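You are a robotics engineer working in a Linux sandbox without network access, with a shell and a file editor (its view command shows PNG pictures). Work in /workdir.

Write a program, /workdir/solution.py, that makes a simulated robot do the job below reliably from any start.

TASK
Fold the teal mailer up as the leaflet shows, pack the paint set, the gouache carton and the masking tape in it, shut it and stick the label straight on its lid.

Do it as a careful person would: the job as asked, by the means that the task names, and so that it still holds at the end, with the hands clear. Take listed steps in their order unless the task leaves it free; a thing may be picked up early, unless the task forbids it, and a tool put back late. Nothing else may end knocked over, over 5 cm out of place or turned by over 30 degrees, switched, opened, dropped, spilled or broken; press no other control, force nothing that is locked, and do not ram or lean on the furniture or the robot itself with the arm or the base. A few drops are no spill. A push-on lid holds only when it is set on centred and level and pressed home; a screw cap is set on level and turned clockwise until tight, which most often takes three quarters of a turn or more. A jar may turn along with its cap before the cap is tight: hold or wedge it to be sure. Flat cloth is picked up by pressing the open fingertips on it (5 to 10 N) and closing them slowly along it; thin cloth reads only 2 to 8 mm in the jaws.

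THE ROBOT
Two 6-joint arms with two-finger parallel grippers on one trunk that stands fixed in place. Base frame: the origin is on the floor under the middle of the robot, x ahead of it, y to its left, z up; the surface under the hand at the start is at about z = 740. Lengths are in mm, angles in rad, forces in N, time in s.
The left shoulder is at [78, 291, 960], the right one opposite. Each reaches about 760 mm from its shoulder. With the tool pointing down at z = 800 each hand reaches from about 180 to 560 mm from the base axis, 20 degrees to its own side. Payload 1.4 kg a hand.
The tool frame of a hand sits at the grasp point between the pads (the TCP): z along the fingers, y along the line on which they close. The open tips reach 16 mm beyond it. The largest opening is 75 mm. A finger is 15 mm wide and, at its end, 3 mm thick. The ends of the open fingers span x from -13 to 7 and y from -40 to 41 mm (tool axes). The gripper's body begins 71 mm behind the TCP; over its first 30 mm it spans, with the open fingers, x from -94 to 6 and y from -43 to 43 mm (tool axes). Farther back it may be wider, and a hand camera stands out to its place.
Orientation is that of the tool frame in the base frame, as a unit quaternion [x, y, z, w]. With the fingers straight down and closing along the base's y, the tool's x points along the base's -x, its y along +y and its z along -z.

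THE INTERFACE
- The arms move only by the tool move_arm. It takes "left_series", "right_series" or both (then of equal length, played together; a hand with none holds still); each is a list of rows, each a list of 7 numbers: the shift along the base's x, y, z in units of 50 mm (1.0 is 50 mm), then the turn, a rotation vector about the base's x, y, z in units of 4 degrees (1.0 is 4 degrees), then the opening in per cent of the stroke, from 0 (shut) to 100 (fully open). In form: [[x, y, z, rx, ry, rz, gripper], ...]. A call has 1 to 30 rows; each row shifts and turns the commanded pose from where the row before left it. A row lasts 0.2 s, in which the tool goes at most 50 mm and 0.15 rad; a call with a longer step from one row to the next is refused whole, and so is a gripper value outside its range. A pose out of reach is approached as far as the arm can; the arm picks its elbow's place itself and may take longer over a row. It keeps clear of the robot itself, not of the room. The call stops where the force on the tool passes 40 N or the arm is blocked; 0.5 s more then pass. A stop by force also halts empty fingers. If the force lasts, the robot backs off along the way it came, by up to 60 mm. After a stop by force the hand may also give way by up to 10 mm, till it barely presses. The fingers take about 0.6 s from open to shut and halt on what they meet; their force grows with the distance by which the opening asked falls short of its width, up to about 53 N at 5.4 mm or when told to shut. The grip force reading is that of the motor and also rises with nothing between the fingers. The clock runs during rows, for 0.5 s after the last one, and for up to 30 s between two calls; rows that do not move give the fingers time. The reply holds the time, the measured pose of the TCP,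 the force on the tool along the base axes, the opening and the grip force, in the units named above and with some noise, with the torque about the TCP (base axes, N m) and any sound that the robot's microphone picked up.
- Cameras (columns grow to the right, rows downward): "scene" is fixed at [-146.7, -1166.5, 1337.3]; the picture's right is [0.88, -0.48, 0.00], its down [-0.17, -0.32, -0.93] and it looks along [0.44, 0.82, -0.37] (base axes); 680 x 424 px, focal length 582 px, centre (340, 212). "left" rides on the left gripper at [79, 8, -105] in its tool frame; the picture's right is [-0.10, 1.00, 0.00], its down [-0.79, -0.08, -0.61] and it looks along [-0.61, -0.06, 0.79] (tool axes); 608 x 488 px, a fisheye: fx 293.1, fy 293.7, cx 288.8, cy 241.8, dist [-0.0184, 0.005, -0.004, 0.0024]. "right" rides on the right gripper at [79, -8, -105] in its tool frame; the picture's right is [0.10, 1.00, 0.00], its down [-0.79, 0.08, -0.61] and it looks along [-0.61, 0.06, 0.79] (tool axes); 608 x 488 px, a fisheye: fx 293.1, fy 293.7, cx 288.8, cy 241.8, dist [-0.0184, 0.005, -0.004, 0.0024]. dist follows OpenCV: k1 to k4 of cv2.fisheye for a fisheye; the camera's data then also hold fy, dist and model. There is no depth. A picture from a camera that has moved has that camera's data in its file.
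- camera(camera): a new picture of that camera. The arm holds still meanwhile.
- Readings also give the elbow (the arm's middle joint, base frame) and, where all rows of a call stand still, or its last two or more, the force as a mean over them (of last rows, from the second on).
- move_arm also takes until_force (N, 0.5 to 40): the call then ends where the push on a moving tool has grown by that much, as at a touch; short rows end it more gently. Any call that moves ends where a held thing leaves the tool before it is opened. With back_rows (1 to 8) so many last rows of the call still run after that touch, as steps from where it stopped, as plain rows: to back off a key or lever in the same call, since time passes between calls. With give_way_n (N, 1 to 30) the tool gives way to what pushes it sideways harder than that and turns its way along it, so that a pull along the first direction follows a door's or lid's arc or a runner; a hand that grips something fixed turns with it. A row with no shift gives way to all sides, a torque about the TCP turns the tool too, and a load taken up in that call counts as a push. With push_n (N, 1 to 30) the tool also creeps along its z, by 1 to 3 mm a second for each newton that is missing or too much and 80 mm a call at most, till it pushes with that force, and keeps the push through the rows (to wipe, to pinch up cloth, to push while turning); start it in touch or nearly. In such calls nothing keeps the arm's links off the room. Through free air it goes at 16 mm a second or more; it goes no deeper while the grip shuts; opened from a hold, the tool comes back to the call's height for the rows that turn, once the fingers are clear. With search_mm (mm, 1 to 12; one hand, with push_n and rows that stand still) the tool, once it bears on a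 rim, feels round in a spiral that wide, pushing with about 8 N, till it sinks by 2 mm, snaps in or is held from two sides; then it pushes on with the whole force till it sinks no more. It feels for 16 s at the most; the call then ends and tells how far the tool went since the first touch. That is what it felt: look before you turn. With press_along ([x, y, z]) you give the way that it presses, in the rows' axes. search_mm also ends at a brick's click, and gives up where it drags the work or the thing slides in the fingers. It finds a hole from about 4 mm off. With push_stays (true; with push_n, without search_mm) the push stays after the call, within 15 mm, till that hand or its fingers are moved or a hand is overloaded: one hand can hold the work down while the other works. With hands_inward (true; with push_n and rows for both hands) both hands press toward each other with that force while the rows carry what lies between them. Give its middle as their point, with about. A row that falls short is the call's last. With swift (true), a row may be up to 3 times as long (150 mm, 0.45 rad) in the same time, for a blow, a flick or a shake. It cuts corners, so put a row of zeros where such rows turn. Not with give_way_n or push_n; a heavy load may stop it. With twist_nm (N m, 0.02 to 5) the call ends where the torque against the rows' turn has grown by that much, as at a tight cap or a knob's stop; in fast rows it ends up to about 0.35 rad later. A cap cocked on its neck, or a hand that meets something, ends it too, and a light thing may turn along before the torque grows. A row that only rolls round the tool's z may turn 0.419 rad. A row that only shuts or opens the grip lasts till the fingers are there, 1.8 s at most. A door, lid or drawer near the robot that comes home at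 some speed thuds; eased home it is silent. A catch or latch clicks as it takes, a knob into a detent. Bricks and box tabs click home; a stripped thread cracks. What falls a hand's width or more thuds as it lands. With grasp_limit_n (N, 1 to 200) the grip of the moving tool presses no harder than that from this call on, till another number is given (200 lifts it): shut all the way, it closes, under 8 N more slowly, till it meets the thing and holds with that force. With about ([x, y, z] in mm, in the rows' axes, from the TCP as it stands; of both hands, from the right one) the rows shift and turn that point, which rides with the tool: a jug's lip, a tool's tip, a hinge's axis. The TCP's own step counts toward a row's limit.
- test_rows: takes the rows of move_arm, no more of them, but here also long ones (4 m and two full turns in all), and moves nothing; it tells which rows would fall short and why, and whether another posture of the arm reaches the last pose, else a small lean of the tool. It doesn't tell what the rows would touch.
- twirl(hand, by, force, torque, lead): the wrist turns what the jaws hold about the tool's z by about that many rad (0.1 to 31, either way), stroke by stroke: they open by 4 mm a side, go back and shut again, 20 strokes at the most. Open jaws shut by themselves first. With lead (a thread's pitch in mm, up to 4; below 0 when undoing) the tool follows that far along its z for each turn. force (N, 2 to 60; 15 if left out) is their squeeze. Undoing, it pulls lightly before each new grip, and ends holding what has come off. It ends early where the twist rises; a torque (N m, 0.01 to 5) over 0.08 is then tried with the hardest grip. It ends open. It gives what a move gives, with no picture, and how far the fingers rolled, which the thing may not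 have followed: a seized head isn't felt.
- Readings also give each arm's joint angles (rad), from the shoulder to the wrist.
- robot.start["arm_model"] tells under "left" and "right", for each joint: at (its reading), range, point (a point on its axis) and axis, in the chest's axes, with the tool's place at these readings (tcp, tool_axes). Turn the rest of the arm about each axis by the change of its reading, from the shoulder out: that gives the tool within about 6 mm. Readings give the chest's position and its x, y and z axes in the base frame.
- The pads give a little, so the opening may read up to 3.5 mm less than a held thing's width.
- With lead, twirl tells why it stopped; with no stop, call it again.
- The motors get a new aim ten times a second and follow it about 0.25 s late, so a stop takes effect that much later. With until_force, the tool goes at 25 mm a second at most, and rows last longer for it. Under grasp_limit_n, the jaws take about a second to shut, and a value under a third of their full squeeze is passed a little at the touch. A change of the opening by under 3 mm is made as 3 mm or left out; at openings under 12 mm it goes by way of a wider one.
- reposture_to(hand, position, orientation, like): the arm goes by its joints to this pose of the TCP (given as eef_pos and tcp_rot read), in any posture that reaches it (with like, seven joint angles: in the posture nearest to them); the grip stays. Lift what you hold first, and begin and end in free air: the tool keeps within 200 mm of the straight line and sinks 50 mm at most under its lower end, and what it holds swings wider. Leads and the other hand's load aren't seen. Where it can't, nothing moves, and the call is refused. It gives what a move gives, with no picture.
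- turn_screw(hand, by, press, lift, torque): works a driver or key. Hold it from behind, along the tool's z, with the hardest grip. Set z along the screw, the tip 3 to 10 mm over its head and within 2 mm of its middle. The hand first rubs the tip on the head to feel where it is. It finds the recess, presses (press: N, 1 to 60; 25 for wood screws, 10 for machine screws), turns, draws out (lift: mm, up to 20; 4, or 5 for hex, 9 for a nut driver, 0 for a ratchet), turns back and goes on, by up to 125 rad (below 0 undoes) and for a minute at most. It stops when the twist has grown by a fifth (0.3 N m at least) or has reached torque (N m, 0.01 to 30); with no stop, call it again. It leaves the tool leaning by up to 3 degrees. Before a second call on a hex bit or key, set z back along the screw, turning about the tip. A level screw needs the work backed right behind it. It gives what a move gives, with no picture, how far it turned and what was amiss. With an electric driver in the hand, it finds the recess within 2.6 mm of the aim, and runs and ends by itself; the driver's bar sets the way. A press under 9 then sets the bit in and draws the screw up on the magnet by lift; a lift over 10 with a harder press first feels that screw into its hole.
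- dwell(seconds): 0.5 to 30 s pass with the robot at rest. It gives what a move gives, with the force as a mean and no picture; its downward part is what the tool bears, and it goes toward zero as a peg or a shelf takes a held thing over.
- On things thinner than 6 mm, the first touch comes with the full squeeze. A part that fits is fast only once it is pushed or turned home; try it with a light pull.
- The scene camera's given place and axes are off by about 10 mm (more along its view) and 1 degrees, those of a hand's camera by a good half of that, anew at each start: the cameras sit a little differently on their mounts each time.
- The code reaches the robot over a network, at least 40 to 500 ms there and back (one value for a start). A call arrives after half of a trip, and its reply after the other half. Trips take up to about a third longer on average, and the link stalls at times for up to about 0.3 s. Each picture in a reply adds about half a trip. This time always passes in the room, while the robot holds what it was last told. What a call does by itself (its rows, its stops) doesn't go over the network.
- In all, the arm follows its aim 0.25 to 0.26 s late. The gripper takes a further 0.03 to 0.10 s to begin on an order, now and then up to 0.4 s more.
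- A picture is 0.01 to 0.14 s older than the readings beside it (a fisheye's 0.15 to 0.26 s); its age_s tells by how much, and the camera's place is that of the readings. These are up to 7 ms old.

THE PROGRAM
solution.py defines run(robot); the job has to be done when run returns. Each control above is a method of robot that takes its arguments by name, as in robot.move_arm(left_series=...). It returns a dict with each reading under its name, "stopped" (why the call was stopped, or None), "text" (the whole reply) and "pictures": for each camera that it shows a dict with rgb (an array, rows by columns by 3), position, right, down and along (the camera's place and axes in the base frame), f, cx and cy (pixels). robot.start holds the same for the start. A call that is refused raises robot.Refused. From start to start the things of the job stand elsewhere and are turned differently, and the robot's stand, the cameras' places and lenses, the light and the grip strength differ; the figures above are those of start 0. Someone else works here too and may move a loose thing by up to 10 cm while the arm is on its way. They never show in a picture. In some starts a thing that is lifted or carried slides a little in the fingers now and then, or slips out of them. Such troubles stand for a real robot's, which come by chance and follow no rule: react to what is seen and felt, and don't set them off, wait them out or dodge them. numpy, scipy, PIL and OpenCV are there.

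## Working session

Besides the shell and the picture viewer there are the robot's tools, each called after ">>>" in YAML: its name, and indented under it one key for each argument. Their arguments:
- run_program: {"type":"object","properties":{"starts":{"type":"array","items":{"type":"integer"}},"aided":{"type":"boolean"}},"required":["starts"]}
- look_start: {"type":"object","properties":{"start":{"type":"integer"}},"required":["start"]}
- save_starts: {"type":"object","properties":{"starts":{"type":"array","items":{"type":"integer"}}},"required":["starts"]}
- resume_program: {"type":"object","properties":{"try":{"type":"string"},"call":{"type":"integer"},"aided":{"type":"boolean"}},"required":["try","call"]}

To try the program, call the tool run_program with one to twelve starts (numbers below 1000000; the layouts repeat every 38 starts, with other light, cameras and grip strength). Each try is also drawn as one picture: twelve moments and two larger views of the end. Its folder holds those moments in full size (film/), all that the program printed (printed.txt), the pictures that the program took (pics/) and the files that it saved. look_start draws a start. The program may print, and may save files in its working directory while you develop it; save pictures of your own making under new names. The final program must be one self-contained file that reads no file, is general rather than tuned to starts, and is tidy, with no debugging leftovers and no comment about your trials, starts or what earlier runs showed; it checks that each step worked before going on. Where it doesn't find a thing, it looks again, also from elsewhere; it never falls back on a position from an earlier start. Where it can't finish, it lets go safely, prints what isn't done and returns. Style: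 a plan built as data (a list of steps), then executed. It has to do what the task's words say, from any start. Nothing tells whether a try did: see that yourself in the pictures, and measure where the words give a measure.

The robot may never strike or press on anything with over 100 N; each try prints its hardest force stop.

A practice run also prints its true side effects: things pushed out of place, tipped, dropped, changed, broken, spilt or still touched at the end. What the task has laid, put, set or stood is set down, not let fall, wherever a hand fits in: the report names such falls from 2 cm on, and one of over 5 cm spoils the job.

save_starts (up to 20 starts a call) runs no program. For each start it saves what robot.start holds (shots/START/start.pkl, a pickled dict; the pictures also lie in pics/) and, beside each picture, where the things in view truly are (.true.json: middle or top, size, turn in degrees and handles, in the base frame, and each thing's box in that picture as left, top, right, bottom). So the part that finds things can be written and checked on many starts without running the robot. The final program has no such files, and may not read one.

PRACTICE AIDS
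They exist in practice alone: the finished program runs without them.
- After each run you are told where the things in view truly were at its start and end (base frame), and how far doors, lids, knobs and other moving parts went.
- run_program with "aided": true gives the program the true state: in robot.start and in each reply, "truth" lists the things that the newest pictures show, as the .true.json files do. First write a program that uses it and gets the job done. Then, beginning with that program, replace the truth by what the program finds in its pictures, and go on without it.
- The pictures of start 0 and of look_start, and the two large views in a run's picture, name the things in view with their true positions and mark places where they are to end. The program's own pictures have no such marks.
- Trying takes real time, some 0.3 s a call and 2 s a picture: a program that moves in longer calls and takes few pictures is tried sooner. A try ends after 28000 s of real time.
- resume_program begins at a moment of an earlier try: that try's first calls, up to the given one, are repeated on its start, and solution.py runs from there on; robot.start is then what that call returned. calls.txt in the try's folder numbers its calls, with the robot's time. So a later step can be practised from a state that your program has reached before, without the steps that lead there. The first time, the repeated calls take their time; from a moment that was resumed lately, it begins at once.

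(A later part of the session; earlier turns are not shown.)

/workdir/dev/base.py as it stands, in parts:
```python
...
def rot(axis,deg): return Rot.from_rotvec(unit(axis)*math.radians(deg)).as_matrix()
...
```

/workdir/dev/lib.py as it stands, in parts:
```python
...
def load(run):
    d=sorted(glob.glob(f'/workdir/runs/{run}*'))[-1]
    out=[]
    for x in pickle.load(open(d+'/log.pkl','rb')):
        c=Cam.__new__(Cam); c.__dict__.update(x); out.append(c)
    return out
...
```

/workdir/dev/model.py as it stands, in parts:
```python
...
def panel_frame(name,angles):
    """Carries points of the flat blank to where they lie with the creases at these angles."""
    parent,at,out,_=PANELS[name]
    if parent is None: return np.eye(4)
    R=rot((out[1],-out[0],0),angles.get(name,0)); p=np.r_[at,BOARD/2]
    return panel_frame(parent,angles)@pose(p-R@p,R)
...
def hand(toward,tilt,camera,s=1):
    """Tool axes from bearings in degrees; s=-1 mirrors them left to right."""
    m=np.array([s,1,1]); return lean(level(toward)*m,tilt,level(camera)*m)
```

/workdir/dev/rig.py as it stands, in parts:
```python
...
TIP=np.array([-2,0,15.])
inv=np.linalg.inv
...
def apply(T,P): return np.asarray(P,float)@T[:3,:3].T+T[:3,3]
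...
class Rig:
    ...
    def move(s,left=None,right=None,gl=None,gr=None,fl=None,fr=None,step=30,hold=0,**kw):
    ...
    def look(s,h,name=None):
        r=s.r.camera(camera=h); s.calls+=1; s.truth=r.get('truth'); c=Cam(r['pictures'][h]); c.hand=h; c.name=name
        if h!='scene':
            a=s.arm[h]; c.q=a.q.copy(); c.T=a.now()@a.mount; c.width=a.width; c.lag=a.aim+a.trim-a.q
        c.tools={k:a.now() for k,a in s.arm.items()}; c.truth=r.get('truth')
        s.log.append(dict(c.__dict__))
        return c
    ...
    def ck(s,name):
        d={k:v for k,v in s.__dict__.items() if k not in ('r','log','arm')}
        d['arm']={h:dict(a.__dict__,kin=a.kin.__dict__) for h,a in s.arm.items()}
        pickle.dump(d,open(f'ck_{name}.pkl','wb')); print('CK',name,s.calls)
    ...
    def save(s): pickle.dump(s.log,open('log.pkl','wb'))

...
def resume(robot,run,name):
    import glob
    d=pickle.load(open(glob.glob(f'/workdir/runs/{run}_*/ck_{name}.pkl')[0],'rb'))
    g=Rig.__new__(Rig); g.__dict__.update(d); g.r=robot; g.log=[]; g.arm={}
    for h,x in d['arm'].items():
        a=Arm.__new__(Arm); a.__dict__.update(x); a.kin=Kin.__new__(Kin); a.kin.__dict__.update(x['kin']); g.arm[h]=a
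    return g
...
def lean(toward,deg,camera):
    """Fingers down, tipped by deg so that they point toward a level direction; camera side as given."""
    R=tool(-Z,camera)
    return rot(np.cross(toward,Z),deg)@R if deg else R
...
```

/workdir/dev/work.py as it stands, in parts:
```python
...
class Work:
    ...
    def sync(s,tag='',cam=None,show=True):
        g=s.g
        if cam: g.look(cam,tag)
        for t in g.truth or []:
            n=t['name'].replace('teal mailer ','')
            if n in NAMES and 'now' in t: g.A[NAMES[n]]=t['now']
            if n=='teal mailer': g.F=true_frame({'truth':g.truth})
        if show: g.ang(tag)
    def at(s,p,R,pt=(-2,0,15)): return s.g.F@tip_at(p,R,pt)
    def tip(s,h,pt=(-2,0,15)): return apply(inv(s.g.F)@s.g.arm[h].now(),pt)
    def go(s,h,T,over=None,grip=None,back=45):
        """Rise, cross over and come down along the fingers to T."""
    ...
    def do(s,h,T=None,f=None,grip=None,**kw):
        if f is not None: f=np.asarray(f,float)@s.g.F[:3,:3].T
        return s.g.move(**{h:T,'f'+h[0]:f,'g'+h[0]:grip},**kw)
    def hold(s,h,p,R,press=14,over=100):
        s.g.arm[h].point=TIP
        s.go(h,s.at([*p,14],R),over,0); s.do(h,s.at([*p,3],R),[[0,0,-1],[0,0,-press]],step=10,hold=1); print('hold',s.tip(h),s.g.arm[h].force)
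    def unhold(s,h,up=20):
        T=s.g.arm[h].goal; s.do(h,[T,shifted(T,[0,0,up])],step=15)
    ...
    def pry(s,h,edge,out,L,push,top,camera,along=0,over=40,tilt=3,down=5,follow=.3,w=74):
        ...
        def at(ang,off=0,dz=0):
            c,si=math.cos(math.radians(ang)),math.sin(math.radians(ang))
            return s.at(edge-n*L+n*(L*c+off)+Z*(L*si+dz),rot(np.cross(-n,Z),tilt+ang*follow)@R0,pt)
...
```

```bash
cd /workdir/dev; cat rig.py model.py work.py
```

```text
from scipy.optimize import least_squares
TABLE=740.
FRICTION=np.radians([.14,.33,.27,.25,.24,.16])
JOINTS=[0,1,3,4,5,6]
STIFFNESS=np.array([80,80,80,10,10,10])*1000.
TIP=np.array([-2,0,15.])
inv=np.linalg.inv
def rotvec(R): return cv2.Rodrigues(np.ascontiguousarray(R))[0].ravel()
def blend(A,B,t): return pose(A[:3,3]+(B[:3,3]-A[:3,3])*t,cv2.Rodrigues(rotvec(B[:3,:3]@A[:3,:3].T)*t)[0]@A[:3,:3])
def shifted(T,d): return pose(T[:3,3]+d,T[:3,:3])
def apply(T,P): return np.asarray(P,float)@T[:3,:3].T+T[:3,3]
warn=print
class Trouble(Exception): pass

HAND_BALLS=np.array([[-4,0,0,10],[-14,0,-22,22],[-25,0,-48,32],[-62,0,-58,24],[-18,20,-85,26],[-18,-20,-85,26],[-70,20,-85,26],[-70,-20,-85,26],
                     [-44,0,-125,32],[-44,0,-166,36],[75,0,-115,22],[45,0,-125,12],[15,0,-125,12]],float)
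def gap(A,B): return (np.linalg.norm(A[:,None,:3]-B[None,:,:3],axis=2)-A[:,None,3]-B[None,:,3]).min()
class Arm:
    def balls(s,q):
        T,_,P,_=s.kin.fk(q+s.offset,True)
        links=[P[4]]+[P[3]+(P[2]-P[3])*t for t in np.linspace(0,1,7)]+[(P[3]+P[4])/2]
        return np.r_[np.c_[apply(T,HAND_BALLS[:,:3]),HAND_BALLS[:,3]],np.c_[links,np.full(len(links),50)]]
    def __init__(s,start,h):
        s.h=h; s.side=1 if h=='left' else -1; s.kin=Kin(start,h)
        s.offset=np.zeros(6); s.read(start)
        s.sent=s.seen.copy()
        s.mount0=inv(s.seen)@Cam(start['pictures'][h]).T; s.mount=s.mount0.copy()
        s.goal=s.now(); s.trim=np.zeros(6); s.lead=np.zeros(6); s.aim=s.q.copy(); s.grip=min(100.,s.width/.75)
    def read(s,r):
        s.seen=read_pose(r,s.h); s.q=np.array(r[s.h+'_joint angles'])[JOINTS]
        s.width=r[s.h+'_grip_width']; s.force=np.array(r[s.h+'_force'])
    def now(s): return s.kin.fk(s.q+s.offset)
    def solve(s,T,q):
        q,e=s.kin.ik(T,q,s.offset)
        return q,e
    push=np.zeros(3); point=TIP; bend=np.zeros(6)
    def command(s,q,push):
        T,J,_,_=s.kin.fk(q+s.offset,True)
        bend=J.T@np.r_[push,np.cross(T[:3,:3]@s.point,push)]/STIFFNESS
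        s.lead=np.clip(s.lead+(q+bend-s.aim-s.bend)/.002,-1,1); s.aim=q; s.bend=bend
        return s.kin.fk(q+bend+s.trim+FRICTION*s.lead)

class Rig:
    def __init__(s,robot):
        s.r=robot; s.last=robot.start; s.arm={h:Arm(robot.start,h) for h in HANDS}; s.calls=0; s.log=[]
    def take(s,r):
        s.last=r; s.calls+=1; s.truth=r.get('truth')
        for a in s.arm.values(): a.read(r)
    def move(s,left=None,right=None,gl=None,gr=None,fl=None,fr=None,step=30,hold=0,**kw):
        ways={h:list(T) if isinstance(T,list) else [T] for h,T in zip(HANDS,(left,right)) if T is not None}
        for h,g in zip(HANDS,(gl,gr)):
            if g is not None:
                s.arm[h].grip=g/.75; ways.setdefault(h,[s.arm[h].goal])
        pushes={}
        for h,f in zip(HANDS,(fl,fr)):
            if f is not None: ways.setdefault(h,[s.arm[h].goal])
            pushes[h]=np.atleast_2d(np.zeros(3) if f is None else f).astype(float)
        n=max(max(len(w),len(pushes[h])) for h,w in ways.items()); was={h:s.arm[h].push for h in ways}
        dense={h:[] for h in ways}; at={h:s.arm[h].goal for h in ways}
        for k in range(n):
            to={h:w[min(k,len(w)-1)] for h,w in ways.items()}
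            f={h:pushes[h][min(k,len(pushes[h])-1)] for h in ways}
            m=max(max(1,math.ceil(np.linalg.norm(f[h]-was[h])/4),math.ceil(np.linalg.norm(to[h][:3,3]-at[h][:3,3])/step),math.ceil(np.linalg.norm(rotvec(to[h][:3,:3]@at[h][:3,:3].T))/min(.13,step/120))) for h in ways)
            for h in ways: dense[h]+=[(blend(at[h],to[h],(i+1)/m),was[h]+(f[h]-was[h])*(i+1)/m) for i in range(m)]
            at=to; was=f
        rows={}; sent={}; qs={h:[s.arm[h].q] for h in HANDS}
        for h,way in dense.items():
            a=s.arm[h]; q=a.q.copy(); prev=a.sent; rows[h]=[]; sent[h]=[]
            for T,a.push in way+[way[-1]]*hold:
                q,e=a.solve(T,q)
                if e>3: raise Trouble(f'{h} hand cannot reach {T[:3,3].round()} {e:.0f} {q.round(2)}')
                qs[h].append(q); C=a.command(q,a.push); d=C[:3,3]-prev[:3,3]; w=rotvec(C[:3,:3]@prev[:3,:3].T)
                if np.linalg.norm(d)<.1 and np.linalg.norm(w)<1e-3: d=w=np.zeros(3)
                d=d*min(1,49.5/(np.linalg.norm(d)+1e-9)); w=w*min(1,.148/(np.linalg.norm(w)+1e-9))
                prev=pose(prev[:3,3]+d,cv2.Rodrigues(w)[0]@prev[:3,:3]); sent[h].append((prev,T))
                rows[h].append([*map(float,d/50),*map(float,np.degrees(w)/4),float(a.grip)])
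        N=len(next(iter(rows.values())))
        gs=[gap(*(s.arm[h].balls(qs[h][min(i,len(qs[h])-1)]) for h in HANDS)) for i in range(1,N+1)]
        if min(gs)<10: warn('GAP',s.calls,np.round(gs[::max(1,N//10)]+gs[-1:]))
        for i in range(0,N,30):
            s.take(s.r.move_arm(**{h+'_series':v[i:i+30] for h,v in rows.items()},**kw))
            for h in ways: s.arm[h].sent,s.arm[h].goal=sent[h][min(i+30,N)-1]
            notes=[l for l in s.last['text'].split('\n') if 'out of reach' in l or 'short' in l]
            if s.last['stopped'] or notes:
                print('STOP',s.last['time'],s.last['stopped'],notes)
                for h in ways:
                    a=s.arm[h]; a.sent=a.seen.copy(); a.goal=a.now(); a.aim=a.q.copy(); a.push=np.zeros(3); a.bend=np.zeros(6); a.resume=True
                return False
        return True
    def settle(s,*hands,tol=.8,tries=3):
        for _ in range(tries):
            off=[h for h in hands if np.linalg.norm(s.arm[h].now()[:3,3]-s.arm[h].goal[:3,3])>tol]
            if not off: return
            for h in off:
                a=s.arm[h]; e=a.aim-a.q; e[np.abs(e)<.0008]=0; a.trim+=e; a.lead=np.where(e,np.sign(e),a.lead)
            s.move(**{h:s.arm[h].goal for h in off},hold=1)
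    def look(s,h,name=None):
        r=s.r.camera(camera=h); s.calls+=1; s.truth=r.get('truth'); c=Cam(r['pictures'][h]); c.hand=h; c.name=name
        if h!='scene':
            a=s.arm[h]; c.q=a.q.copy(); c.T=a.now()@a.mount; c.width=a.width; c.lag=a.aim+a.trim-a.q
        c.tools={k:a.now() for k,a in s.arm.items()}; c.truth=r.get('truth')
        s.log.append(dict(c.__dict__))
        return c
    def show(s,tag,F=np.eye(4),hands=HANDS):
        for h in hands:
            a=s.arm[h]; T=inv(F)@a.now(); G=inv(F)@a.goal
            print(tag,h[0],s.last['time'],'p',T[:3,3].round(1),'err',(T[:3,3]-G[:3,3]).round(1),np.degrees(rotvec(T[:3,:3]@G[:3,:3].T)).round(1),'F',(F[:3,:3].T@a.force).round(1),'w',a.width)
    def ck(s,name):
        d={k:v for k,v in s.__dict__.items() if k not in ('r','log','arm')}
        d['arm']={h:dict(a.__dict__,kin=a.kin.__dict__) for h,a in s.arm.items()}
        pickle.dump(d,open(f'ck_{name}.pkl','wb')); print('CK',name,s.calls)
    def ang(s,tag='',F=None):
        o=[]
        for t in s.truth or []:
            n=t['name'].replace('teal mailer ','')
            if 'now' in t and abs(t['now'])>.5: o.append(''.join(w[0] for w in n.split())+f"={t['now']:.0f}")
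            if n=='teal mailer': o.append(f"@{[int(c) for c in t['centre']]} {t['yaw']:.0f} t{t['tilt']}")
        print(tag,s.last['time'],' '.join(sorted(o)))
    def save(s): pickle.dump(s.log,open('log.pkl','wb'))

def finger_tips(cam):
    """Pixels of the two open fingertips: the dark shapes' points farthest up the picture."""
    g=cam.rgb.astype(np.float32).max(2); out=[]
    for y in (-39,39):
        u,v=cam.project([7,y,16],cam.mount).round().astype(int)
        win=cv2.resize(g[v-28:v+29,u-28:u+29],None,fx=4,fy=4,interpolation=cv2.INTER_LINEAR)
        dark=np.percentile(win,3); bg=np.median(win[:40]); 
        n,lab,st,_=cv2.connectedComponentsWithStats(cv2.morphologyEx((win<(dark+bg)/2).astype(np.uint8),cv2.MORPH_OPEN,np.ones((7,7))))
        k=[i for i in range(1,n) if st[i,1]+st[i,3]==len(win)]
        if not k: return None
        ys,xs=np.nonzero(lab==max(k,key=lambda i:st[i,4])); top=ys.min()
        out.append([(xs[ys<top+10].mean()+.5)/4-.5+u-28,(top)/4-.5+v-28])
    return np.array(out)

def calibrate(rig,views,F):
    """views: (hand, joint readings, camera pose in the blank's frame, tip pixels, cam)."""
    def unpack(p):
        return F@pose([p[0],p[1],0],rot([0,0,1],p[2])),{h:(np.radians(p[3+12*i:9+12*i]),nudge(rig.arm[h].mount0,p[9+12*i:15+12*i])) for i,h in enumerate(HANDS)}
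    def res(p):
        B,m=unpack(p); r=[]
        for h,q,T,tips,cam in views:
            A=rig.arm[h].kin.fk(q+m[h][0]); C=B@T@inv(m[h][1])
            r+=[*(A[:3,3]-C[:3,3])/.8,*rotvec(A[:3,:3]@C[:3,:3].T)*200/.6]
        for h in HANDS:
            v=[x for x in views if x[0]==h and x[3] is not None]
            if v and TIPS is not None: r+=[*(v[0][4].project(TIPS,m[h][1])-np.median([x[3] for x in v],0)).ravel()/.5]
        return np.r_[r,p[:3]/[30,30,10],p[3:]/np.tile([.5,.6,.5,2,2,2,4,4,4,1.5,1.5,1.5],2)]
    o=least_squares(res,np.zeros(27),loss='soft_l1',f_scale=2.)
    B,m=unpack(o.x)
    for h in HANDS:
        a=rig.arm[h]; a.offset,a.mount=m[h]; a.goal=a.kin.fk(a.aim+a.offset); a.trim=np.mean([v[4].lag for v in views if v[0]==h],0)
    print('cal',o.x.round(1),'rms',np.sqrt(np.mean(o.fun[:6*len(views)]**2)).round(2))
    return B
TIPS=np.array([[5.5,-39,15],[5.5,39.6,15]])
def reachable(a,T,margin=.05):
    q,e=a.solve(T,a.kin.at); return e<.5 and np.min(np.minimum(q-a.kin.rng[:,0],a.kin.rng[:,1]-q))>margin
def survey(rig,F):
    views=[]; c=apply(F,[0,50,0])
    for h in HANDS:
        a=rig.arm[h]; o=HANDS[h=='left']
        az=math.degrees(math.atan2(c[1]-a.side*300,c[0]-60))
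        first=True
        for rad,lat,z,out,roll,yaw in ((-40,0,900,0,0,0),(-20,-70,840,15,25,-50),(-90,0,850,0,0,0),(0,70,840,15,-25,50),(30,0,830,25,0,0)):
            for back in range(0,200,20):
                T=pose(np.r_[c[:2],z]+rot([0,0,1],az)@[rad-back,lat,0],rot([0,0,1],az)@rot([0,1,0],-out)@rot([1,0,0],roll)@rot([0,0,1],yaw)@DOWN)
                if reachable(a,T,.12): break
            rig.move(**{h:T},**({o:pose([250,-a.side*380,980],DOWN)} if first else {}),hold=1,step=45); first=False
            cam=rig.look(h,'cal'); cam.mount=a.mount
            Tc,n,e=fit_flat(cam,inv(F)@cam.T,(40,30,20,12,6,3,2))
            if n>90 and e<.35: views.append((h,cam.q,Tc,finger_tips(cam),cam))
        print(h,np.degrees([v[4].lag for v in views if v[0]==h]).std(0).round(2).tolist())
    return calibrate(rig,views,F)
def thing(r,n): return next((t for t in r['truth'] if t['name']==n),None)
def true_frame(r):
    if not r["truth"]: return pose([388,-89,740],rot([0,0,1],-87))
    m=thing(r,'teal mailer'); return pose(m['centre'][:2]+[TABLE],rot([0,0,1],m['yaw']))

def resume(robot,run,name):
    import glob
    d=pickle.load(open(glob.glob(f'/workdir/runs/{run}_*/ck_{name}.pkl')[0],'rb'))
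    g=Rig.__new__(Rig); g.__dict__.update(d); g.r=robot; g.log=[]; g.arm={}
    for h,x in d['arm'].items():
        a=Arm.__new__(Arm); a.__dict__.update(x); a.kin=Kin.__new__(Kin); a.kin.__dict__.update(x['kin']); g.arm[h]=a
    return g
X,Y,Z=np.eye(3)
def lean(toward,deg,camera):
    """Fingers down, tipped by deg so that they point toward a level direction; camera side as given."""
    R=tool(-Z,camera)
    return rot(np.cross(toward,Z),deg)@R if deg else R
def tip_at(p,R,point=(-2,0,15)): return pose(np.asarray(p,float)-R@point,R)

def both_sides(half): return half+[(-x,y) for x,y in half[::-1]]
def die_cut():
    """name: (parent, point on the crease, way from the crease to the free edge, outline), all on the flat blank."""
    P={'base':(None,None,None,both_sides([(93.2,-56.5),(93.2,56.5)])),
       'front':('base',(0,-56.5),(0,-1),both_sides([(5.5,-101.6),(9.5,-105.5),(10.9,-111),(89.9,-111),(89.9,-56.5)])),
       'back':('base',(0,56.5),(0,1),both_sides([(89.9,56.5),(89.9,111.7)])),
       'lid':('back',(0,111.7),(0,1),both_sides([(82,111.7),(82,221)])),
       'flap':('lid',(0,221),(0,1),both_sides([(77,221),(77,248),(74.5,258),(68.5,264),(60,267.5)]))}
    ear=[(89.9,59),(137.7,59),(141.9,63.5),(141.9,93.3),(117.5,107.3),(89.9,109.4)]
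    for s in (1,-1):
        for name,parent,x,shape in (('front ear','front',89.9,[(x,-y) for x,y in ear[::-1]]),('back ear','back',89.9,ear),
                ('wing','lid',82,[(82,113),(89.9,115.5),(103,123),(112,133.5),(127.5,159.5),(127.5,198),(82,213.5)]),
                ('outer','base',93.2,[(93.2,-57),(148.3,-57),(148.3,57),(93.2,57)]),
                ('top',('outer',s),148.3,[(148.3,-53.8),(155.1,-53.8),(155.1,53.8),(148.3,53.8)]),
                ('inner',('top',s),155.1,[(155.1,-53.8),(208,-50.4),(208,50.4),(155.1,53.8)])):
            P[name,s]=(parent,(s*x,0),(s,0),[(s*a,b) for a,b in shape][::s])
    return P
PANELS=die_cut()
def panel_frame(name,angles):
    """Carries points of the flat blank to where they lie with the creases at these angles."""
    parent,at,out,_=PANELS[name]
    if parent is None: return np.eye(4)
    R=rot((out[1],-out[0],0),angles.get(name,0)); p=np.r_[at,BOARD/2]
    return panel_frame(parent,angles)@pose(p-R@p,R)
def level(deg): return np.array([math.cos(math.radians(deg)),math.sin(math.radians(deg)),0])
def hand(toward,tilt,camera,s=1):
    """Tool axes from bearings in degrees; s=-1 mirrors them left to right."""
    m=np.array([s,1,1]); return lean(level(toward)*m,tilt,level(camera)*m)
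SIDE={1:'right',-1:'left'}
NAMES={'front wall':'front','back wall':'back','lid':'lid','tuck flap':'flap'}
for s_,n_ in SIDE.items():
    for k_,v_ in {'front ear':'front ear','back ear':'back ear','lid wing':'wing','outer wall':'outer','wall top':'top','inner wall':'inner'}.items(): NAMES[n_+' '+k_]=(v_,s_)
class Work:
    def __init__(s,g):
        s.g=g; g.__dict__.setdefault('A',{})
    def sync(s,tag='',cam=None,show=True):
        g=s.g
        if cam: g.look(cam,tag)
        for t in g.truth or []:
            n=t['name'].replace('teal mailer ','')
            if n in NAMES and 'now' in t: g.A[NAMES[n]]=t['now']
            if n=='teal mailer': g.F=true_frame({'truth':g.truth})
        if show: g.ang(tag)
    def at(s,p,R,pt=(-2,0,15)): return s.g.F@tip_at(p,R,pt)
    def tip(s,h,pt=(-2,0,15)): return apply(inv(s.g.F)@s.g.arm[h].now(),pt)
    def go(s,h,T,over=None,grip=None,back=45):
        """Rise, cross over and come down along the fingers to T."""
        a=s.g.arm[h]; T0=a.goal; pre=shifted(T,-T[:3,2]*back)
        z=max(T0[2,3],pre[2,3],TABLE+(over or 0))
        near=lambda T,q:a.kin.ik(T,q,a.offset,40,.03)[0]
        fk=lambda q:a.kin.fk(q+a.offset)
        q0=a.aim; q3=near(T,a.kin.at); q1=near(shifted(T0,[0,0,z-T0[2,3]]),q0); q2=near(shifted(pre,[0,0,z-pre[2,3]]),q3); q3=near(pre,q3)
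        way=[]
        for u,v in ((q0,q1),(q1,q2),(q2,q3)):
            n=max(1,math.ceil(max(np.linalg.norm(fk(u)[:3,3]-fk(v)[:3,3])/36,np.linalg.norm(rotvec(fk(u)[:3,:3]@fk(v)[:3,:3].T))/.11,np.abs(u-v).max()/.15)))
            way+=[fk(u+(v-u)*(i+1)/n) for i in range(n)]
        s.g.move(**{h:way,'g'+h[0]:grip},step=40); s.g.move(**{h:T},step=15,hold=1)
    def park(s,h,over=150): s.go(h,pose([290,s.g.arm[h].side*260,TABLE+over],DOWN),over,back=0)
    def away(s,h,d=60):
        T=s.g.arm[h].goal; s.g.move(**{h:shifted(T,-T[:3,2]*d)},step=20)
    def do(s,h,T=None,f=None,grip=None,**kw):
        if f is not None: f=np.asarray(f,float)@s.g.F[:3,:3].T
        return s.g.move(**{h:T,'f'+h[0]:f,'g'+h[0]:grip},**kw)
    def hold(s,h,p,R,press=14,over=100):
        s.g.arm[h].point=TIP
        s.go(h,s.at([*p,14],R),over,0); s.do(h,s.at([*p,3],R),[[0,0,-1],[0,0,-press]],step=10,hold=1); print('hold',s.tip(h),s.g.arm[h].force)
    def unhold(s,h,up=20):
        T=s.g.arm[h].goal; s.do(h,[T,shifted(T,[0,0,up])],step=15)
    def drag(s,h,p,d):
        g=s.g; a=g.arm[h]; r=unit(np.r_[p[:2],0]+np.r_[d,0]/2-[60,300*a.side,0]); R=lean(r,5,-r); d=np.r_[d,0.]
        T=lambda z:tip_at([*p[:2],TABLE+z],R)
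        s.go(h,T(12),90,30); g.move(**{h:T(-14)},step=8,hold=1)
        tip=lambda:apply(a.now(),[-2,0,15])*[1,1,0]
        goal=tip()+d; cmd=d+unit(d)*20
        for _ in range(4):
            g.move(**{h:shifted(T(-14),cmd)},step=15,hold=1); e=goal-tip(); print('drag',e)
            if np.linalg.norm(e)<3: break
            cmd=cmd+e
        here=tip()-np.r_[p[:2],0]
        g.move(**{h:[shifted(T(-14),here),shifted(T(60),here)]},step=15); g.F=shifted(g.F,d)
    def pry(s,h,edge,out,L,push,top,camera,along=0,over=40,tilt=3,down=5,follow=.3,w=74):
        g=s.g; a=g.arm[h]; edge=np.r_[edge,0.]; n=np.r_[out,0.]
        R0=rot(n,along)@lean(-n,0,camera); a.point=pt=np.array([-2,np.sign(R0[:,1]@n)*w/2,15])
        def at(ang,off=0,dz=0):
            c,si=math.cos(math.radians(ang)),math.sin(math.radians(ang))
            return s.at(edge-n*L+n*(L*c+off)+Z*(L*si+dz),rot(np.cross(-n,Z),tilt+ang*follow)@R0,pt)
        def st(t): p=s.tip(h,pt); print(f'  {t} {(p-edge)@n:.1f} z {p[2]:.1f} {s.tip(h,pt*[1,-1,1])[2]:.1f}',end=';')
        s.go(h,at(0,2,12),over,w)
        s.do(h,at(0,1),[0,0,-1.5],step=8,hold=1); st('down')
        s.do(h,at(0,-5),[-n*2-Z*2,-n*2-Z*down],step=10,hold=1); st('meet')
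        s.do(h,at(0,-6),[-n*push-Z*down],step=10,hold=1); st('in')
        ks=np.linspace(0,top,6)[1:]
        s.do(h,[at(k,-6) for k in ks],[-n*push*max(.15,1-k/70) for k in ks],step=20); st('up'); s.sync('up')
        s.do(h,at(top,25),hold=2); s.sync('   free'); a.point=TIP
```

```bash
cd /workdir/dev; cat e12.py; echo ------; cat e13.py; echo -----; cat lib.py; echo ----; cat v.py; echo ----; cat dry.py
```

```text
def run(robot):
    g=resume(robot,'024','a'); w=Work(g); w.sync()
    g.move(left=pose([330,200,900],DOWN))
    w.drag('right',apply(g.F,[0,0,0]),[-45,15]); w.sync('dragged'); w.park('right')
    g.ck('start')
    w.hold('left',[-40,170],hand(30,28,225)); w.sync('held','left')
    w.pry('right',[120,146.5],[.859,-.512],44,4.5,45,-Y*.859-X*.512,0)
    g.ck('wing')
    w.unhold('left'); w.hold('left',[-20,-30],hand(70,25,180)); w.sync('held','left')
    R=hand(180,45,270)
    def arc(th,x,r): return w.at(apply(panel_frame('back',{'back':th}),[x,56.5+r,-5]),R)
    w.go('right',w.at([145,170,4],R),60,0); g.move(right=w.at([115,170,3],R),step=10,hold=1); w.sync('under','right')
    for th,x,r in ((10,100,114),(25,80,112),(45,70,105),(70,70,80),(90,70,65),(108,70,62)):
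        g.move(right=arc(th,x,r),step=20); print(w.tip('right'),(inv(g.F)@arc(th,x,r))[:3,3]); w.sync(th)
    g.look('scene'); w.sync()
    g.move(right=[arc(85,70,62),arc(70,110,62)],hold=2); w.sync('free')
    g.ck('back'); g.save()
------
def run(robot):
    g=resume(robot,'028','start'); w=Work(g)
    w.hold('left',[-40,170],hand(30,28,225)); w.sync('held','left')
    for push,tilt,down in ((3,3,5),(5,3,5),(5,1,7),(7,3,7)):
        print(push,tilt,down); w.pry('right',[120,146.5],[.859,-.512],44,push,18,-Y*.859-X*.512,0,tilt=tilt,down=down)
        if g.A.get(('wing',1),0)>3: break
    g.save()
-----
for _f in ('base','blank','rig'): exec(open(f'/workdir/dev/{_f}.py').read())
import glob
np.set_printoptions(precision=1,suppress=True,linewidth=200)
def load(run):
    d=sorted(glob.glob(f'/workdir/runs/{run}*'))[-1]
    out=[]
    for x in pickle.load(open(d+'/log.pkl','rb')):
        c=Cam.__new__(Cam); c.__dict__.update(x); out.append(c)
    return out
def sheet(ims,n,fn='/tmp/m.png',rgb=True):
    H=max(i.shape[0] for i in ims); W=max(i.shape[1] for i in ims)
    ims=[cv2.copyMakeBorder(np.ascontiguousarray(i),0,H-i.shape[0],0,W-i.shape[1],0) for i in ims]
    while len(ims)%n: ims.append(ims[0]*0)
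    m=np.vstack([np.hstack(ims[i:i+n]) for i in range(0,len(ims),n)])
    cv2.imwrite(fn,m[...,::-1] if rgb else m)
----
import sys
exec(open('/workdir/dev/lib.py').read())
L=[c for c in load(sys.argv[1]) if c.name!='cal']
if len(sys.argv)>2 and sys.argv[2]!='all': L=[L[int(i)] for i in sys.argv[2].split(',')]
ims=[]
for c in L:
    im=c.rgb.copy(); cv2.putText(im,f'{c.hand} {c.name}',(5,20),0,.6,(255,255,0),2); ims.append(im)
sheet(ims,min(3,len(ims)))
----
"""Kinematic dry run of ../solution.py from a checkpoint: dry.py RUN NAME"""
import sys,os,glob,pickle,numpy as np
src=open('/workdir/solution.py').read(); ns={}
os.makedirs('/tmp/dry',exist_ok=True); os.chdir('/tmp/dry')
exec(compile(src,'solution.py','exec'),ns)
Rot=ns['Rot']; HANDS=ns['HANDS']
st=pickle.load(open('/workdir/shots/0/start.pkl','rb'))
class Mock:
    start=st
    def bind(s,g):
        s.g=g; s.T={h:a.sent.copy() for h,a in g.arm.items()}; s.q={h:a.q.copy() for h,a in g.arm.items()}; s.w={h:a.width for h,a in g.arm.items()}; s.t=0
    def reply(s):
        r=dict(time=round(s.t,1),stopped=None,text='',truth=[],pictures=st['pictures'])
        for h in HANDS:
            a=s.g.arm[h]; q=s.q[h]-a.trim-ns['FRICTION']*a.lead; T=a.kin.fk(q)
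            r[h+'_eef_pos']=T[:3,3]; r[h+'_tcp_rot']=Rot.from_matrix(T[:3,:3]).as_quat(); r[h+'_joint angles']=np.insert(q,2,0)
            r[h+'_grip_width']=s.w[h]; r[h+'_force']=[0,0,0]; r[h+'_grip_force']=0; r[h+'_ft_torque']=[0,0,0]
        return r
    def move_arm(s,left_series=None,right_series=None,**kw):
        for h,rows in zip(HANDS,(left_series,right_series)):
            for r in rows or []:
                T=s.T[h]; s.T[h]=ns['pose'](T[:3,3]+np.array(r[:3])*50,Rot.from_rotvec(np.radians(np.array(r[3:6])*4)).as_matrix()@T[:3,:3]); s.w[h]=r[6]*.75
                s.q[h]=s.g.arm[h].kin.ik(s.T[h],s.q[h])[0]
        s.t+=.7+.2*len(left_series or right_series)
        return s.reply()
    def camera(s,camera): return s.reply()
    def dwell(s,seconds): return s.reply()
m=Mock(); old=ns['resume']
def res(robot,*a):
    g=old(robot,*a); m.bind(g); return g
ns['resume']=res; ns['print']=lambda *a,**k:None
ns['run'](m); print('dry ok',round(m.t))
```

View /workdir/start0/pics/000_scene.png

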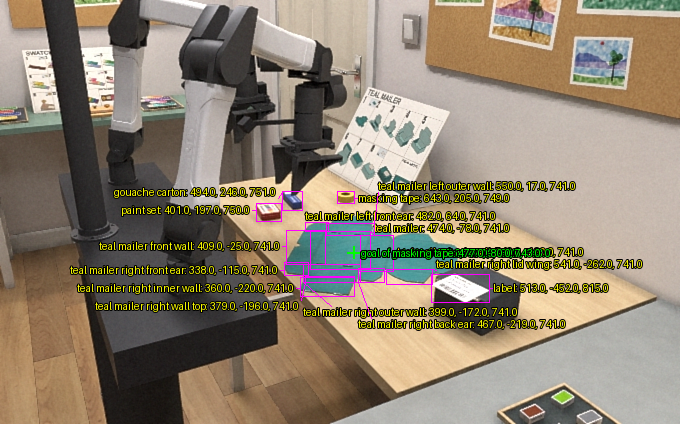

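```bash
cd /workdir; ls runs | tail -5; ls runs/030*; cat shots/13/pics/000_scene.true.json | python3 -c "
import json,sys
d=json.load(sys.stdin)
for t in (d if isinstance(d,list) else d.get('things',d)): print(t)
" | cut -c1-400
```

```text
026_start13
027_start13
028_start13
029_start13
030_start13
calls.txt
film
film.png
log.pkl
pics
printed.txt
solution.py
{'name': 'teal mailer', 'centre': [388.0, -89.0, 741.0], 'size': [186.0, 113.0, 3.0], 'yaw': -87.0, 'tilt': 0, 'foot_top_z': [740.0, 743.0], 'box': [351, 232, 438, 272]}
{'name': 'paint set', 'centre': [575.0, 148.0, 750.0], 'size': [72.0, 54.0, 21.0], 'yaw': 70.0, 'tilt': 0, 'foot_top_z': [740.0, 761.0], 'box': [232, 251, 275, 277]}
{'name': 'teal mailer inside', 'top': [392.0, -88.0, 743.0], 'size': [142.0, 86.0], 'yaw': -87.0}
{'name': 'gouache carton', 'centre': [302.0, 331.0, 751.0], 'size': [92.0, 28.0, 22.0], 'yaw': -3.0, 'tilt': 0, 'foot_top_z': [740.0, 762.0], 'box': [275, 329, 336, 372]}
{'name': 'masking tape', 'centre': [435.0, 272.0, 749.0], 'size': [50.0, 50.0, 19.0], 'yaw': -115.0, 'tilt': 0, 'foot_top_z': [740.0, 759.0], 'box': [248, 297, 279, 322]}
{'name': 'label', 'centre': [300.0, -432.0, 815.0], 'size': [80.0, 66.0, 0.0], 'yaw': -77.0, 'tilt': 0, 'foot_top_z': [815.0, 816.0], 'box': [480, 182, 510, 193]}
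{'name': 'teal mailer right outer wall', 'centre': [394.0, -209.0, 741.0], 'moves': 'turns', 'axis': [-1.0, -0.05, 0.0], 'pivot': [393.0, -182.0, 741.0], 'now': -0.0, 'shut_open': [90.0, 0.0], 'box': [392, 225, 439, 242]}
{'name': 'teal mailer right front ear', 'centre': [311.0, -208.0, 741.0], 'handles': [[316.0, -227.0, 741.0]], 'moves': 'turns', 'axis': [-1.0, -0.05, 0.0], 'pivot': [308.0, -183.0, 741.0], 'now': -0.0, 'shut_open': [90.0, 0.0]}
{'name': 'teal mailer right wall top', 'centre': [396.0, -240.0, 741.0], 'moves': 'turns', 'axis': [-1.0, -0.05, 0.0], 'pivot': [396.0, -237.0, 741.0], 'now': 0.0, 'shut_open': [90.0, 0.0], 'box': [403, 225, 434, 231]}
{'name': 'teal mailer front wall', 'centre': [304.0, -93.0, 741.0], 'moves': 'turns', 'axis': [-0.05, 1.0, 0.0], 'pivot': [331.0, -92.0, 741.0], 'now': 0.0, 'shut_open': [90.0, 0.0], 'box': [402, 242, 449, 278]}
{'name': 'teal mailer right inner wall', 'centre': [398.0, -271.0, 741.0], 'handles': [[399.0, -290.0, 741.0]], 'moves': 'turns', 'axis': [-1.0, -0.05, 0.0], 'pivot': [396.0, -243.0, 741.0], 'now': 0.0, 'shut_open': [90.0, 0.0], 'box': [405, 219, 434, 230]}
{'name': 'teal mailer right back ear', 'centre': [476.0, -199.0, 741.0], 'handles': [[474.0, -219.0, 741.0]], 'moves': 'turns', 'axis': [-1.0, -0.05, 0.0], 'pivot': [477.0, -174.0, 741.0], 'now': 0.0, 'shut_open': [90.0, 0.0], 'box': [371, 223, 399, 233]}
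{'name': 'teal mailer back wall', 'centre': [472.0, -84.0, 741.0], 'moves': 'turns', 'axis': [0.05, -1.0, 0.0], 'pivot': [444.0, -86.0, 741.0], 'now': -0.0, 'shut_open': [90.0, 0.0], 'box': [329, 228, 390, 260]}
{'name': 'teal mailer left front ear', 'centre': [299.0, 22.0, 741.0], 'handles': [[302.0, 41.0, 741.0]], 'moves': 'turns', 'axis': [1.0, 0.05, 0.0], 'pivot': [298.0, -3.0, 741.0], 'now': -0.0, 'shut_open': [90.0, 0.0], 'box': [392, 271, 427, 287]}
{'name': 'teal mailer left outer wall', 'centre': [381.0, 32.0, 741.0], 'moves': 'turns', 'axis': [1.0, 0.05, 0.0], 'pivot': [383.0, 5.0, 741.0], 'now': -0.0, 'shut_open': [90.0, 0.0], 'box': [336, 260, 401, 283]}
{'name': 'teal mailer right lid wing', 'centre': [561.0, -181.0, 741.0], 'handles': [[574.0, -199.0, 741.0]], 'moves': 'turns', 'axis': [-1.0, -0.05, 0.0], 'pivot': [557.0, -162.0, 741.0], 'now': 0.0, 'shut_open': [90.0, 0.0], 'box': [333, 218, 369, 229]}
```

```bash
cd /workdir/dev; cat > e14.py <<'E'
def run(robot):
    g=resume(robot,'028','start'); w=Work(g)
    w.hold('left',[-40,170],hand(30,28,225)); w.sync('held','left')
    w.pry('right',[120,146.5],[.859,-.512],44,7,55,-Y*.859-X*.512,0,tilt=4,down=6)
    g.ck('wing')
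    w.unhold('left'); w.hold('left',[-20,-30],hand(70,25,180)); w.sync('held','left')
    R=hand(180,45,270)
    def arc(th,x,r): return w.at(apply(panel_frame('back',{'back':th}),[x,56.5+r,-5]),R)
    w.go('right',w.at([145,170,4],R),60,0); g.move(right=w.at([115,170,3],R),step=10,hold=1); w.sync('under','right')
    for th,x,r in ((10,100,114),(25,80,112),(45,70,105),(70,70,80),(90,70,65),(108,70,62)):
        g.move(right=arc(th,x,r),step=20); print(w.tip('right'),(inv(g.F)@arc(th,x,r))[:3,3]); w.sync(th)
    g.look('scene'); w.sync()
    g.move(right=[arc(85,70,62),arc(70,110,62)],hold=2); w.sync('free')
    g.ck('back'); g.save()
E
cat > m.sh <<'E'
#!/bin/bash
cd /workdir/dev; ./mk.sh base.py blank.py rig.py model.py work.py $1.py && python3 dry.py
E
chmod +x m.sh; ./m.sh e14
```

```text
dry ok 42
```

>>> resume_program:
  try: "028_start13"
  call: 50
  aided: true

```text
start 13: the program ran to its end; ended at 128 s after 28 calls; force stops 0; side effects: pc mailer is still touched; picture: runs/031_start13/film.png
truly, at the start (base frame, mm): teal mailer middle [388.0, -89.0, 741.0], turned -87.0 degrees; paint set middle [575.0, 148.0, 750.0], turned 70.0 degrees; teal mailer inside top [392.0, -88.0, 743.0], turned -87.0 degrees; gouache carton middle [302.0, 331.0, 751.0], turned -3.0 degrees; masking tape middle [435.0, 272.0, 749.0], turned -115.0 degrees; label middle [300.0, -432.0, 815.0], turned -77.0 degrees; teal mailer right outer wall middle [394.0, -209.0, 741.0], turned to -0.0 degrees (shut 90.0, open 0.0); teal mailer right front ear middle [311.0, -208.0, 741.0], turned to -0.0 degrees (shut 90.0, open 0.0); teal mailer right wall top middle [396.0, -240.0, 741.0], turned to 0.0 degrees (shut 90.0, open 0.0); teal mailer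 front wall middle [304.0, -93.0, 741.0], turned to 0.0 degrees (shut 90.0, open 0.0); teal mailer right inner wall middle [398.0, -271.0, 741.0], turned to 0.0 degrees (shut 90.0, open 0.0); teal mailer right back ear middle [476.0, -199.0, 741.0], turned to 0.0 degrees (shut 90.0, open 0.0); teal mailer back wall middle [472.0, -84.0, 741.0], turned to -0.0 degrees (shut 90.0, open 0.0); teal mailer left front ear middle [299.0, 22.0, 741.0], turned to -0.0 degrees (shut 90.0, open 0.0); teal mailer left outer wall middle [381.0, 32.0, 741.0], turned to -0.0 degrees (shut 90.0, open 0.0); teal mailer right lid wing middle [561.0, -181.0, 741.0], turned to 0.0 degrees (shut 90.0, open 0.0)
truly, at the end (base frame, mm): teal mailer middle [349.0, -31.0, 741.0], turned -88.0 degrees; paint set middle [575.0, 148.0, 750.0], turned 70.0 degrees; teal mailer inside top [353.0, -31.0, 743.0], turned -88.0 degrees; gouache carton middle [302.0, 331.0, 751.0], turned -3.0 degrees; masking tape middle [435.0, 272.0, 749.0], turned -115.0 degrees; teal mailer front wall middle [265.0, -34.0, 742.0], turned to 0.0 degrees (shut 90.0, open 0.0); teal mailer right back ear middle [436.0, -143.0, 742.0], turned to 0.0 degrees (shut 90.0, open 0.0); teal mailer left outer wall middle [344.0, 90.0, 742.0], turned to 0.0 degrees (shut 90.0, open 0.0); teal mailer left front ear middle [262.0, 80.0, 742.0], turned to 0.0 degrees (shut 90.0, open 0.0); teal mailer right outer wall middle [353.0, -152.0, 742.0], turned to 0.0 degrees (shut 90.0, open 0.0); teal mailer right lid wing middle [520.0, -127.0, 742.0], turned to 0.0 degrees (shut 90.0, open 0.0); teal mailer right wall top middle [354.0, -183.0, 742.0], turned to -0.0 degrees (shut 90.0, open 0.0); teal mailer back wall middle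 [433.0, -28.0, 742.0], turned to 0.0 degrees (shut 90.0, open 0.0); teal mailer right inner wall middle [356.0, -213.0, 742.0], turned to -0.0 degrees (shut 90.0, open 0.0); teal mailer left wall top middle [343.0, 121.0, 742.0], turned to 0.0 degrees (shut 90.0, open 0.0); teal mailer left back ear middle [427.0, 87.0, 742.0], turned to 0.0 degrees (shut 90.0, open 0.0)
truly, parts that move: teal mailer right outer wall turns from 90 (shut) to 0 (open) degrees: -0 at the start, -0 to -0 on the way, 0 at the end; teal mailer right front ear turns from 90 (shut) to 0 (open) degrees: -0 at the start, -0 to -0 on the way, 0 at the end; teal mailer right wall top turns from 90 (shut) to 0 (open) degrees: 0 at the start, 0 to 0 on the way, -0 at the end; teal mailer front wall turns from 90 (shut) to 0 (open) degrees: 0 at the start, 0 to 0.1 on the way, 0 at the end; teal mailer right inner wall turns from 90 (shut) to 0 (open) degrees: 0 at the start, 0 to 0 on the way, -0 at the end; teal mailer right back ear turns from 90 (shut) to 0 (open) degrees: 0 at the start, 0 to 0 on the way, 0 at the end; teal mailer back wall turns from 90 (shut) to 0 (open) degrees: -0 at the start, -0 to -0 on the way, 0 at the end; teal mailer left front ear turns from 90 (shut) to 0 (open) degrees: -0 at the start, -0 to -0 on the way, 0 at the end
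hold [-44.  165.1   1.1] [ 0.4  0.3 13.3]
held 90.2 @[348, -31, 742] -89 t0
  down 3.0 z 0.4 5.2;  meet -2.9 z -0.5 4.6;  in -8.6 z 0.0 5.9;  up -32.8 z 37.0 65.0;up 102.0 @[349, -32, 742] -88 t0
   free 103.4 @[349, -32, 742] -88 t0
CK wing 61
hold [-22.9 -35.2   2.8] [-1.4 -1.  16. ]
held 112.3 @[349, -32, 741] -88 t0
under 118.8 @[349, -31, 741] -88 t0
[ 99.6 168.   12.1] [110.6 167.9  25.5]
10 120.1 @[349, -31, 741] -88 t0
[ 79.5 159.6  41.1] [ 90.6 158.8  53.5]
25 121.2 @[349, -31, 741] -88 t0
[ 70.6 135.   71.2] [ 80.6 133.3  81.8]
45 122.3 @[349, -31, 741] -88 t0
[69.8 89.4 74.2] [80.6 88.  85.1]
70 123.6 @[349, -31, 741] -88 t0
[70.  62.8 67.5] [80.6 61.  77.1]
90 124.7 @[349, -31, 741] -88 t0
[69.6 43.1 63.6] [80.6 41.5 73.1]
108 125.7 @[349, -31, 741] -88 t0
 125.7 @[349, -31, 741] -88 t0
free 127.7 @[349, -31, 741] -88 t0
CK back 78
```

```bash
cd /workdir; cat runs/030*/printed.txt; cat runs/029*/printed.txt | head -8; cat runs/027*/printed.txt; cat runs/026*/printed.txt
```

```text
hold [-43.9 165.8   1. ] [-0.2  1.2 15.5]
held 90.2 @[348, -31, 742] -89 t0
3 3 5
  down 1.7 z 0.1 3.8;  meet -5.6 z -0.5 3.8;  in -6.1 z -0.5 3.7;  up -21.0 z 18.7 33.3;up 101.8 @[348, -31, 742] -89 t0
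   free 103.4 @[348, -31, 742] -89 t0
5 3 5
  down 2.6 z 0.4 4.3;  meet -4.9 z 0.1 4.2;  in -7.1 z -0.1 4.3;  up -7.4 z 8.7 19.0;up 112.5 @[348, -31, 742] -88 t0 rlw=10
   free 113.9 @[348, -31, 742] -88 t0
5 1 7
  down 2.0 z 2.6 3.6;  meet -3.6 z 1.4 2.8;  in -4.6 z 1.7 3.1;  up -24.6 z 16.8 29.5;up 123.2 @[348, -31, 742] -88 t0
   free 124.7 @[348, -31, 742] -88 t0
7 3 7
  down 2.0 z 1.3 4.7;  meet -0.6 z -0.9 1.9;  in -5.8 z 0.5 4.7;  up -6.5 z 8.6 18.6;up 134.4 @[349, -32, 742] -88 t0 rlw=11
   free 135.9 @[349, -33, 742] -88 t0
hold [-44.6 165.3   1.3] [ 0.2  1.3 13.5]
held 90.2 @[348, -31, 742] -89 t0
pry 95.4 @[348, -31, 742] -89 t0
down [124.7 140.6   0.2] [ 73.8 170.9   9.9] [-0.3  0.1  6.3]
in [113.5 149.9   1.4] [ 62.7 179.8  12.7] [-3.9 -3.8  1.6]
up [102.9 155.8  31.4] [ 1.8  0.7 -0.1]
up 100.8 @[348, -31, 742] -88 t0
free 102.3 @[348, -31, 742] -88 t0
 62.2 @[381, -46, 742] -88 t0
STOP 139.7 stopped in row 5 (right hand): the force on the tool passed its limit at 52 N (the readings are from after the stop); the commanded pose is now the measured one []
STOP 144.2 stopped in row 2 (right hand): the force on the tool passed its limit at 42 N (the readings are from after the stop); the commanded pose is now the measured one []
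STOP 148.7 stopped in row 2 (right hand): the force on the tool passed its limit at 48 N (the readings are from after the stop); the commanded pose is now the measured one []
STOP 150.2 stopped in row 4 (right hand): the force on the tool passed its limit at 48 N (the readings are from after the stop); the commanded pose is now the measured one []
0 [61.84, 0.12] 0.252 3.03
1 [80.12, -0.4] 0.7 10.3
2 [65.73, 0.18] 0.502 5.54
3 [10.47, -0.05] 0.352 2.51
4 [10.23, 0.01] 0.146 1.35
5 [8.09, -0.04] 0.083 0.61
[[-1.6 -0.9 -1.3 -1.7 -0.9 -1.8 -2.1 -0.8 -1.7  1.9  0.2  1.   2.   1.6  0.3  2.4  0.7  0.2 14.8 15.3 14.  13.1 15.4 17.3 18.5 14.9 15.4  4.  -0.4 -1.9  2.9 -1.7  0.7  3.1  4.1  1.2]
 [16.6 13.2 17.7 12.5  7.6 22.4 24.2  7.8 18.7  8.6 22.3 20.7  7.4 12.3 24.8  8.2 20.7 24.6 32.8 24.1 24.7 29.7 20.6 23.1 15.5 26.4 27.2  0.5 30.5 35.2  2.  36.  30.5  1.5  1.6 29. ]]
 62.2 @[381, -46, 742] -88 t0
drag [-13.6  -9.8   0. ]
drag [ -4.6 -11.3   0. ]
drag [ 0.8 -8.9  0. ]
drag [ 3.7 -4.2  0. ]
dragged 78.7 @[348, -32, 742] -89 t0
held 89.8 @[352, -34, 742] -89 t0
pry 95.2 @[352, -34, 742] -89 t0
in [116.1 148.8   1. ] [-3.1 -3.   0.7]
up [ 88.3 165.4  33.9] [ 1.3 -0.6 -0.2]
up 100.1 @[353, -35, 742] -89 t0
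free 101.6 @[353, -35, 742] -89 t0
CK wing 61
held 109.8 @[359, -37, 741] -89 t0
under 116.3 @[360, -37, 741] -88 t0
[ 98.  171.1  15.7] [110.6 167.9  25.5]
10 117.9 @[360, -37, 741] -88 t0
[ 79.9 159.9  40.5] [ 90.6 158.8  53.5]
25 119.2 @[360, -37, 741] -88 t0
[ 69.4 136.   70.4] [ 80.6 133.3  81.8]
45 120.3 @[360, -37, 741] -88 t0
[69.8 89.9 74.5] [80.6 88.  85.1]
70 121.6 @[360, -37, 741] -88 t0
[69.4 62.  66. ] [80.6 61.  77.1]
90 122.7 @[360, -37, 741] -88 t0
[69.9 43.4 62. ] [80.6 41.5 73.1]
108 123.7 @[360, -37, 741] -88 t0
 123.7 @[360, -37, 741] -88 t0
free 125.7 @[360, -37, 741] -88 t0
CK back 78
```

```bash
cd /workdir/dev; cat > e15.py <<'E'
def pry2(w,h,name,edge,out,L,push,ks,camera,tilt=3,down=6,follow=0.,wd=74,ft=0,along=0):
    s=w; g=s.g; a=g.arm[h]; edge=np.r_[edge,0.]; n=np.r_[out,0.]
    R0=rot(n,along)@lean(-n,0,camera); a.point=pt=np.array([-2,np.sign(R0[:,1]@n)*wd/2,15])
    rad=lambda k:n*math.cos(math.radians(k))+Z*math.sin(math.radians(k))
    def at(ang,off=0,dz=0): return s.at(edge-n*L+rad(ang)*(L+off)+Z*dz,rot(np.cross(-n,Z),tilt+ang*follow)@R0,pt)
    def st(t): p=s.tip(h,pt); s.sync(show=False); print(f'  {t} {(p-edge)@n:.1f} z {p[2]:.1f} {s.tip(h,pt*[1,-1,1])[2]-p[2]:.1f} a={g.A.get(name,0):.1f}',(g.F[:3,:3].T@a.force)@np.c_[n,Z]); 
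    F=g.F.copy()
    s.go(h,at(0,2,12),40,wd)
    s.do(h,at(0,1),[0,0,-1.5],step=8,hold=1); st('down')
    s.do(h,at(0,-5),[-n*2-Z*2,-n*2-Z*down],step=10,hold=1); st('meet')
    s.do(h,at(0,-6),[-n*push-Z*down],step=10,hold=1); st('in')
    s.do(h,at(0,-6),[-n*push-Z*2],step=10,hold=1); st('light')
    for k in ks:
        s.do(h,at(k,-6),-rad(k)*push+rad(k+90)*ft*min(1,k/19),step=20); st(k)
    s.do(h,at(k,25),hold=2); s.sync('   free'); a.point=TIP
def run(robot):
    g=resume(robot,'028','start'); w=Work(g)
    w.hold('left',[-40,170],hand(30,28,225),20); w.sync('held','left')
    pry2(w,'right',('wing',1),[120,146.5],[.859,-.512],44,10,[3,6,10,15,20,25,30,35,40,50],-Y*.859-X*.512)
    g.ck('wing'); g.save()
E
./m.sh e15
```

```text
dry ok 28
```

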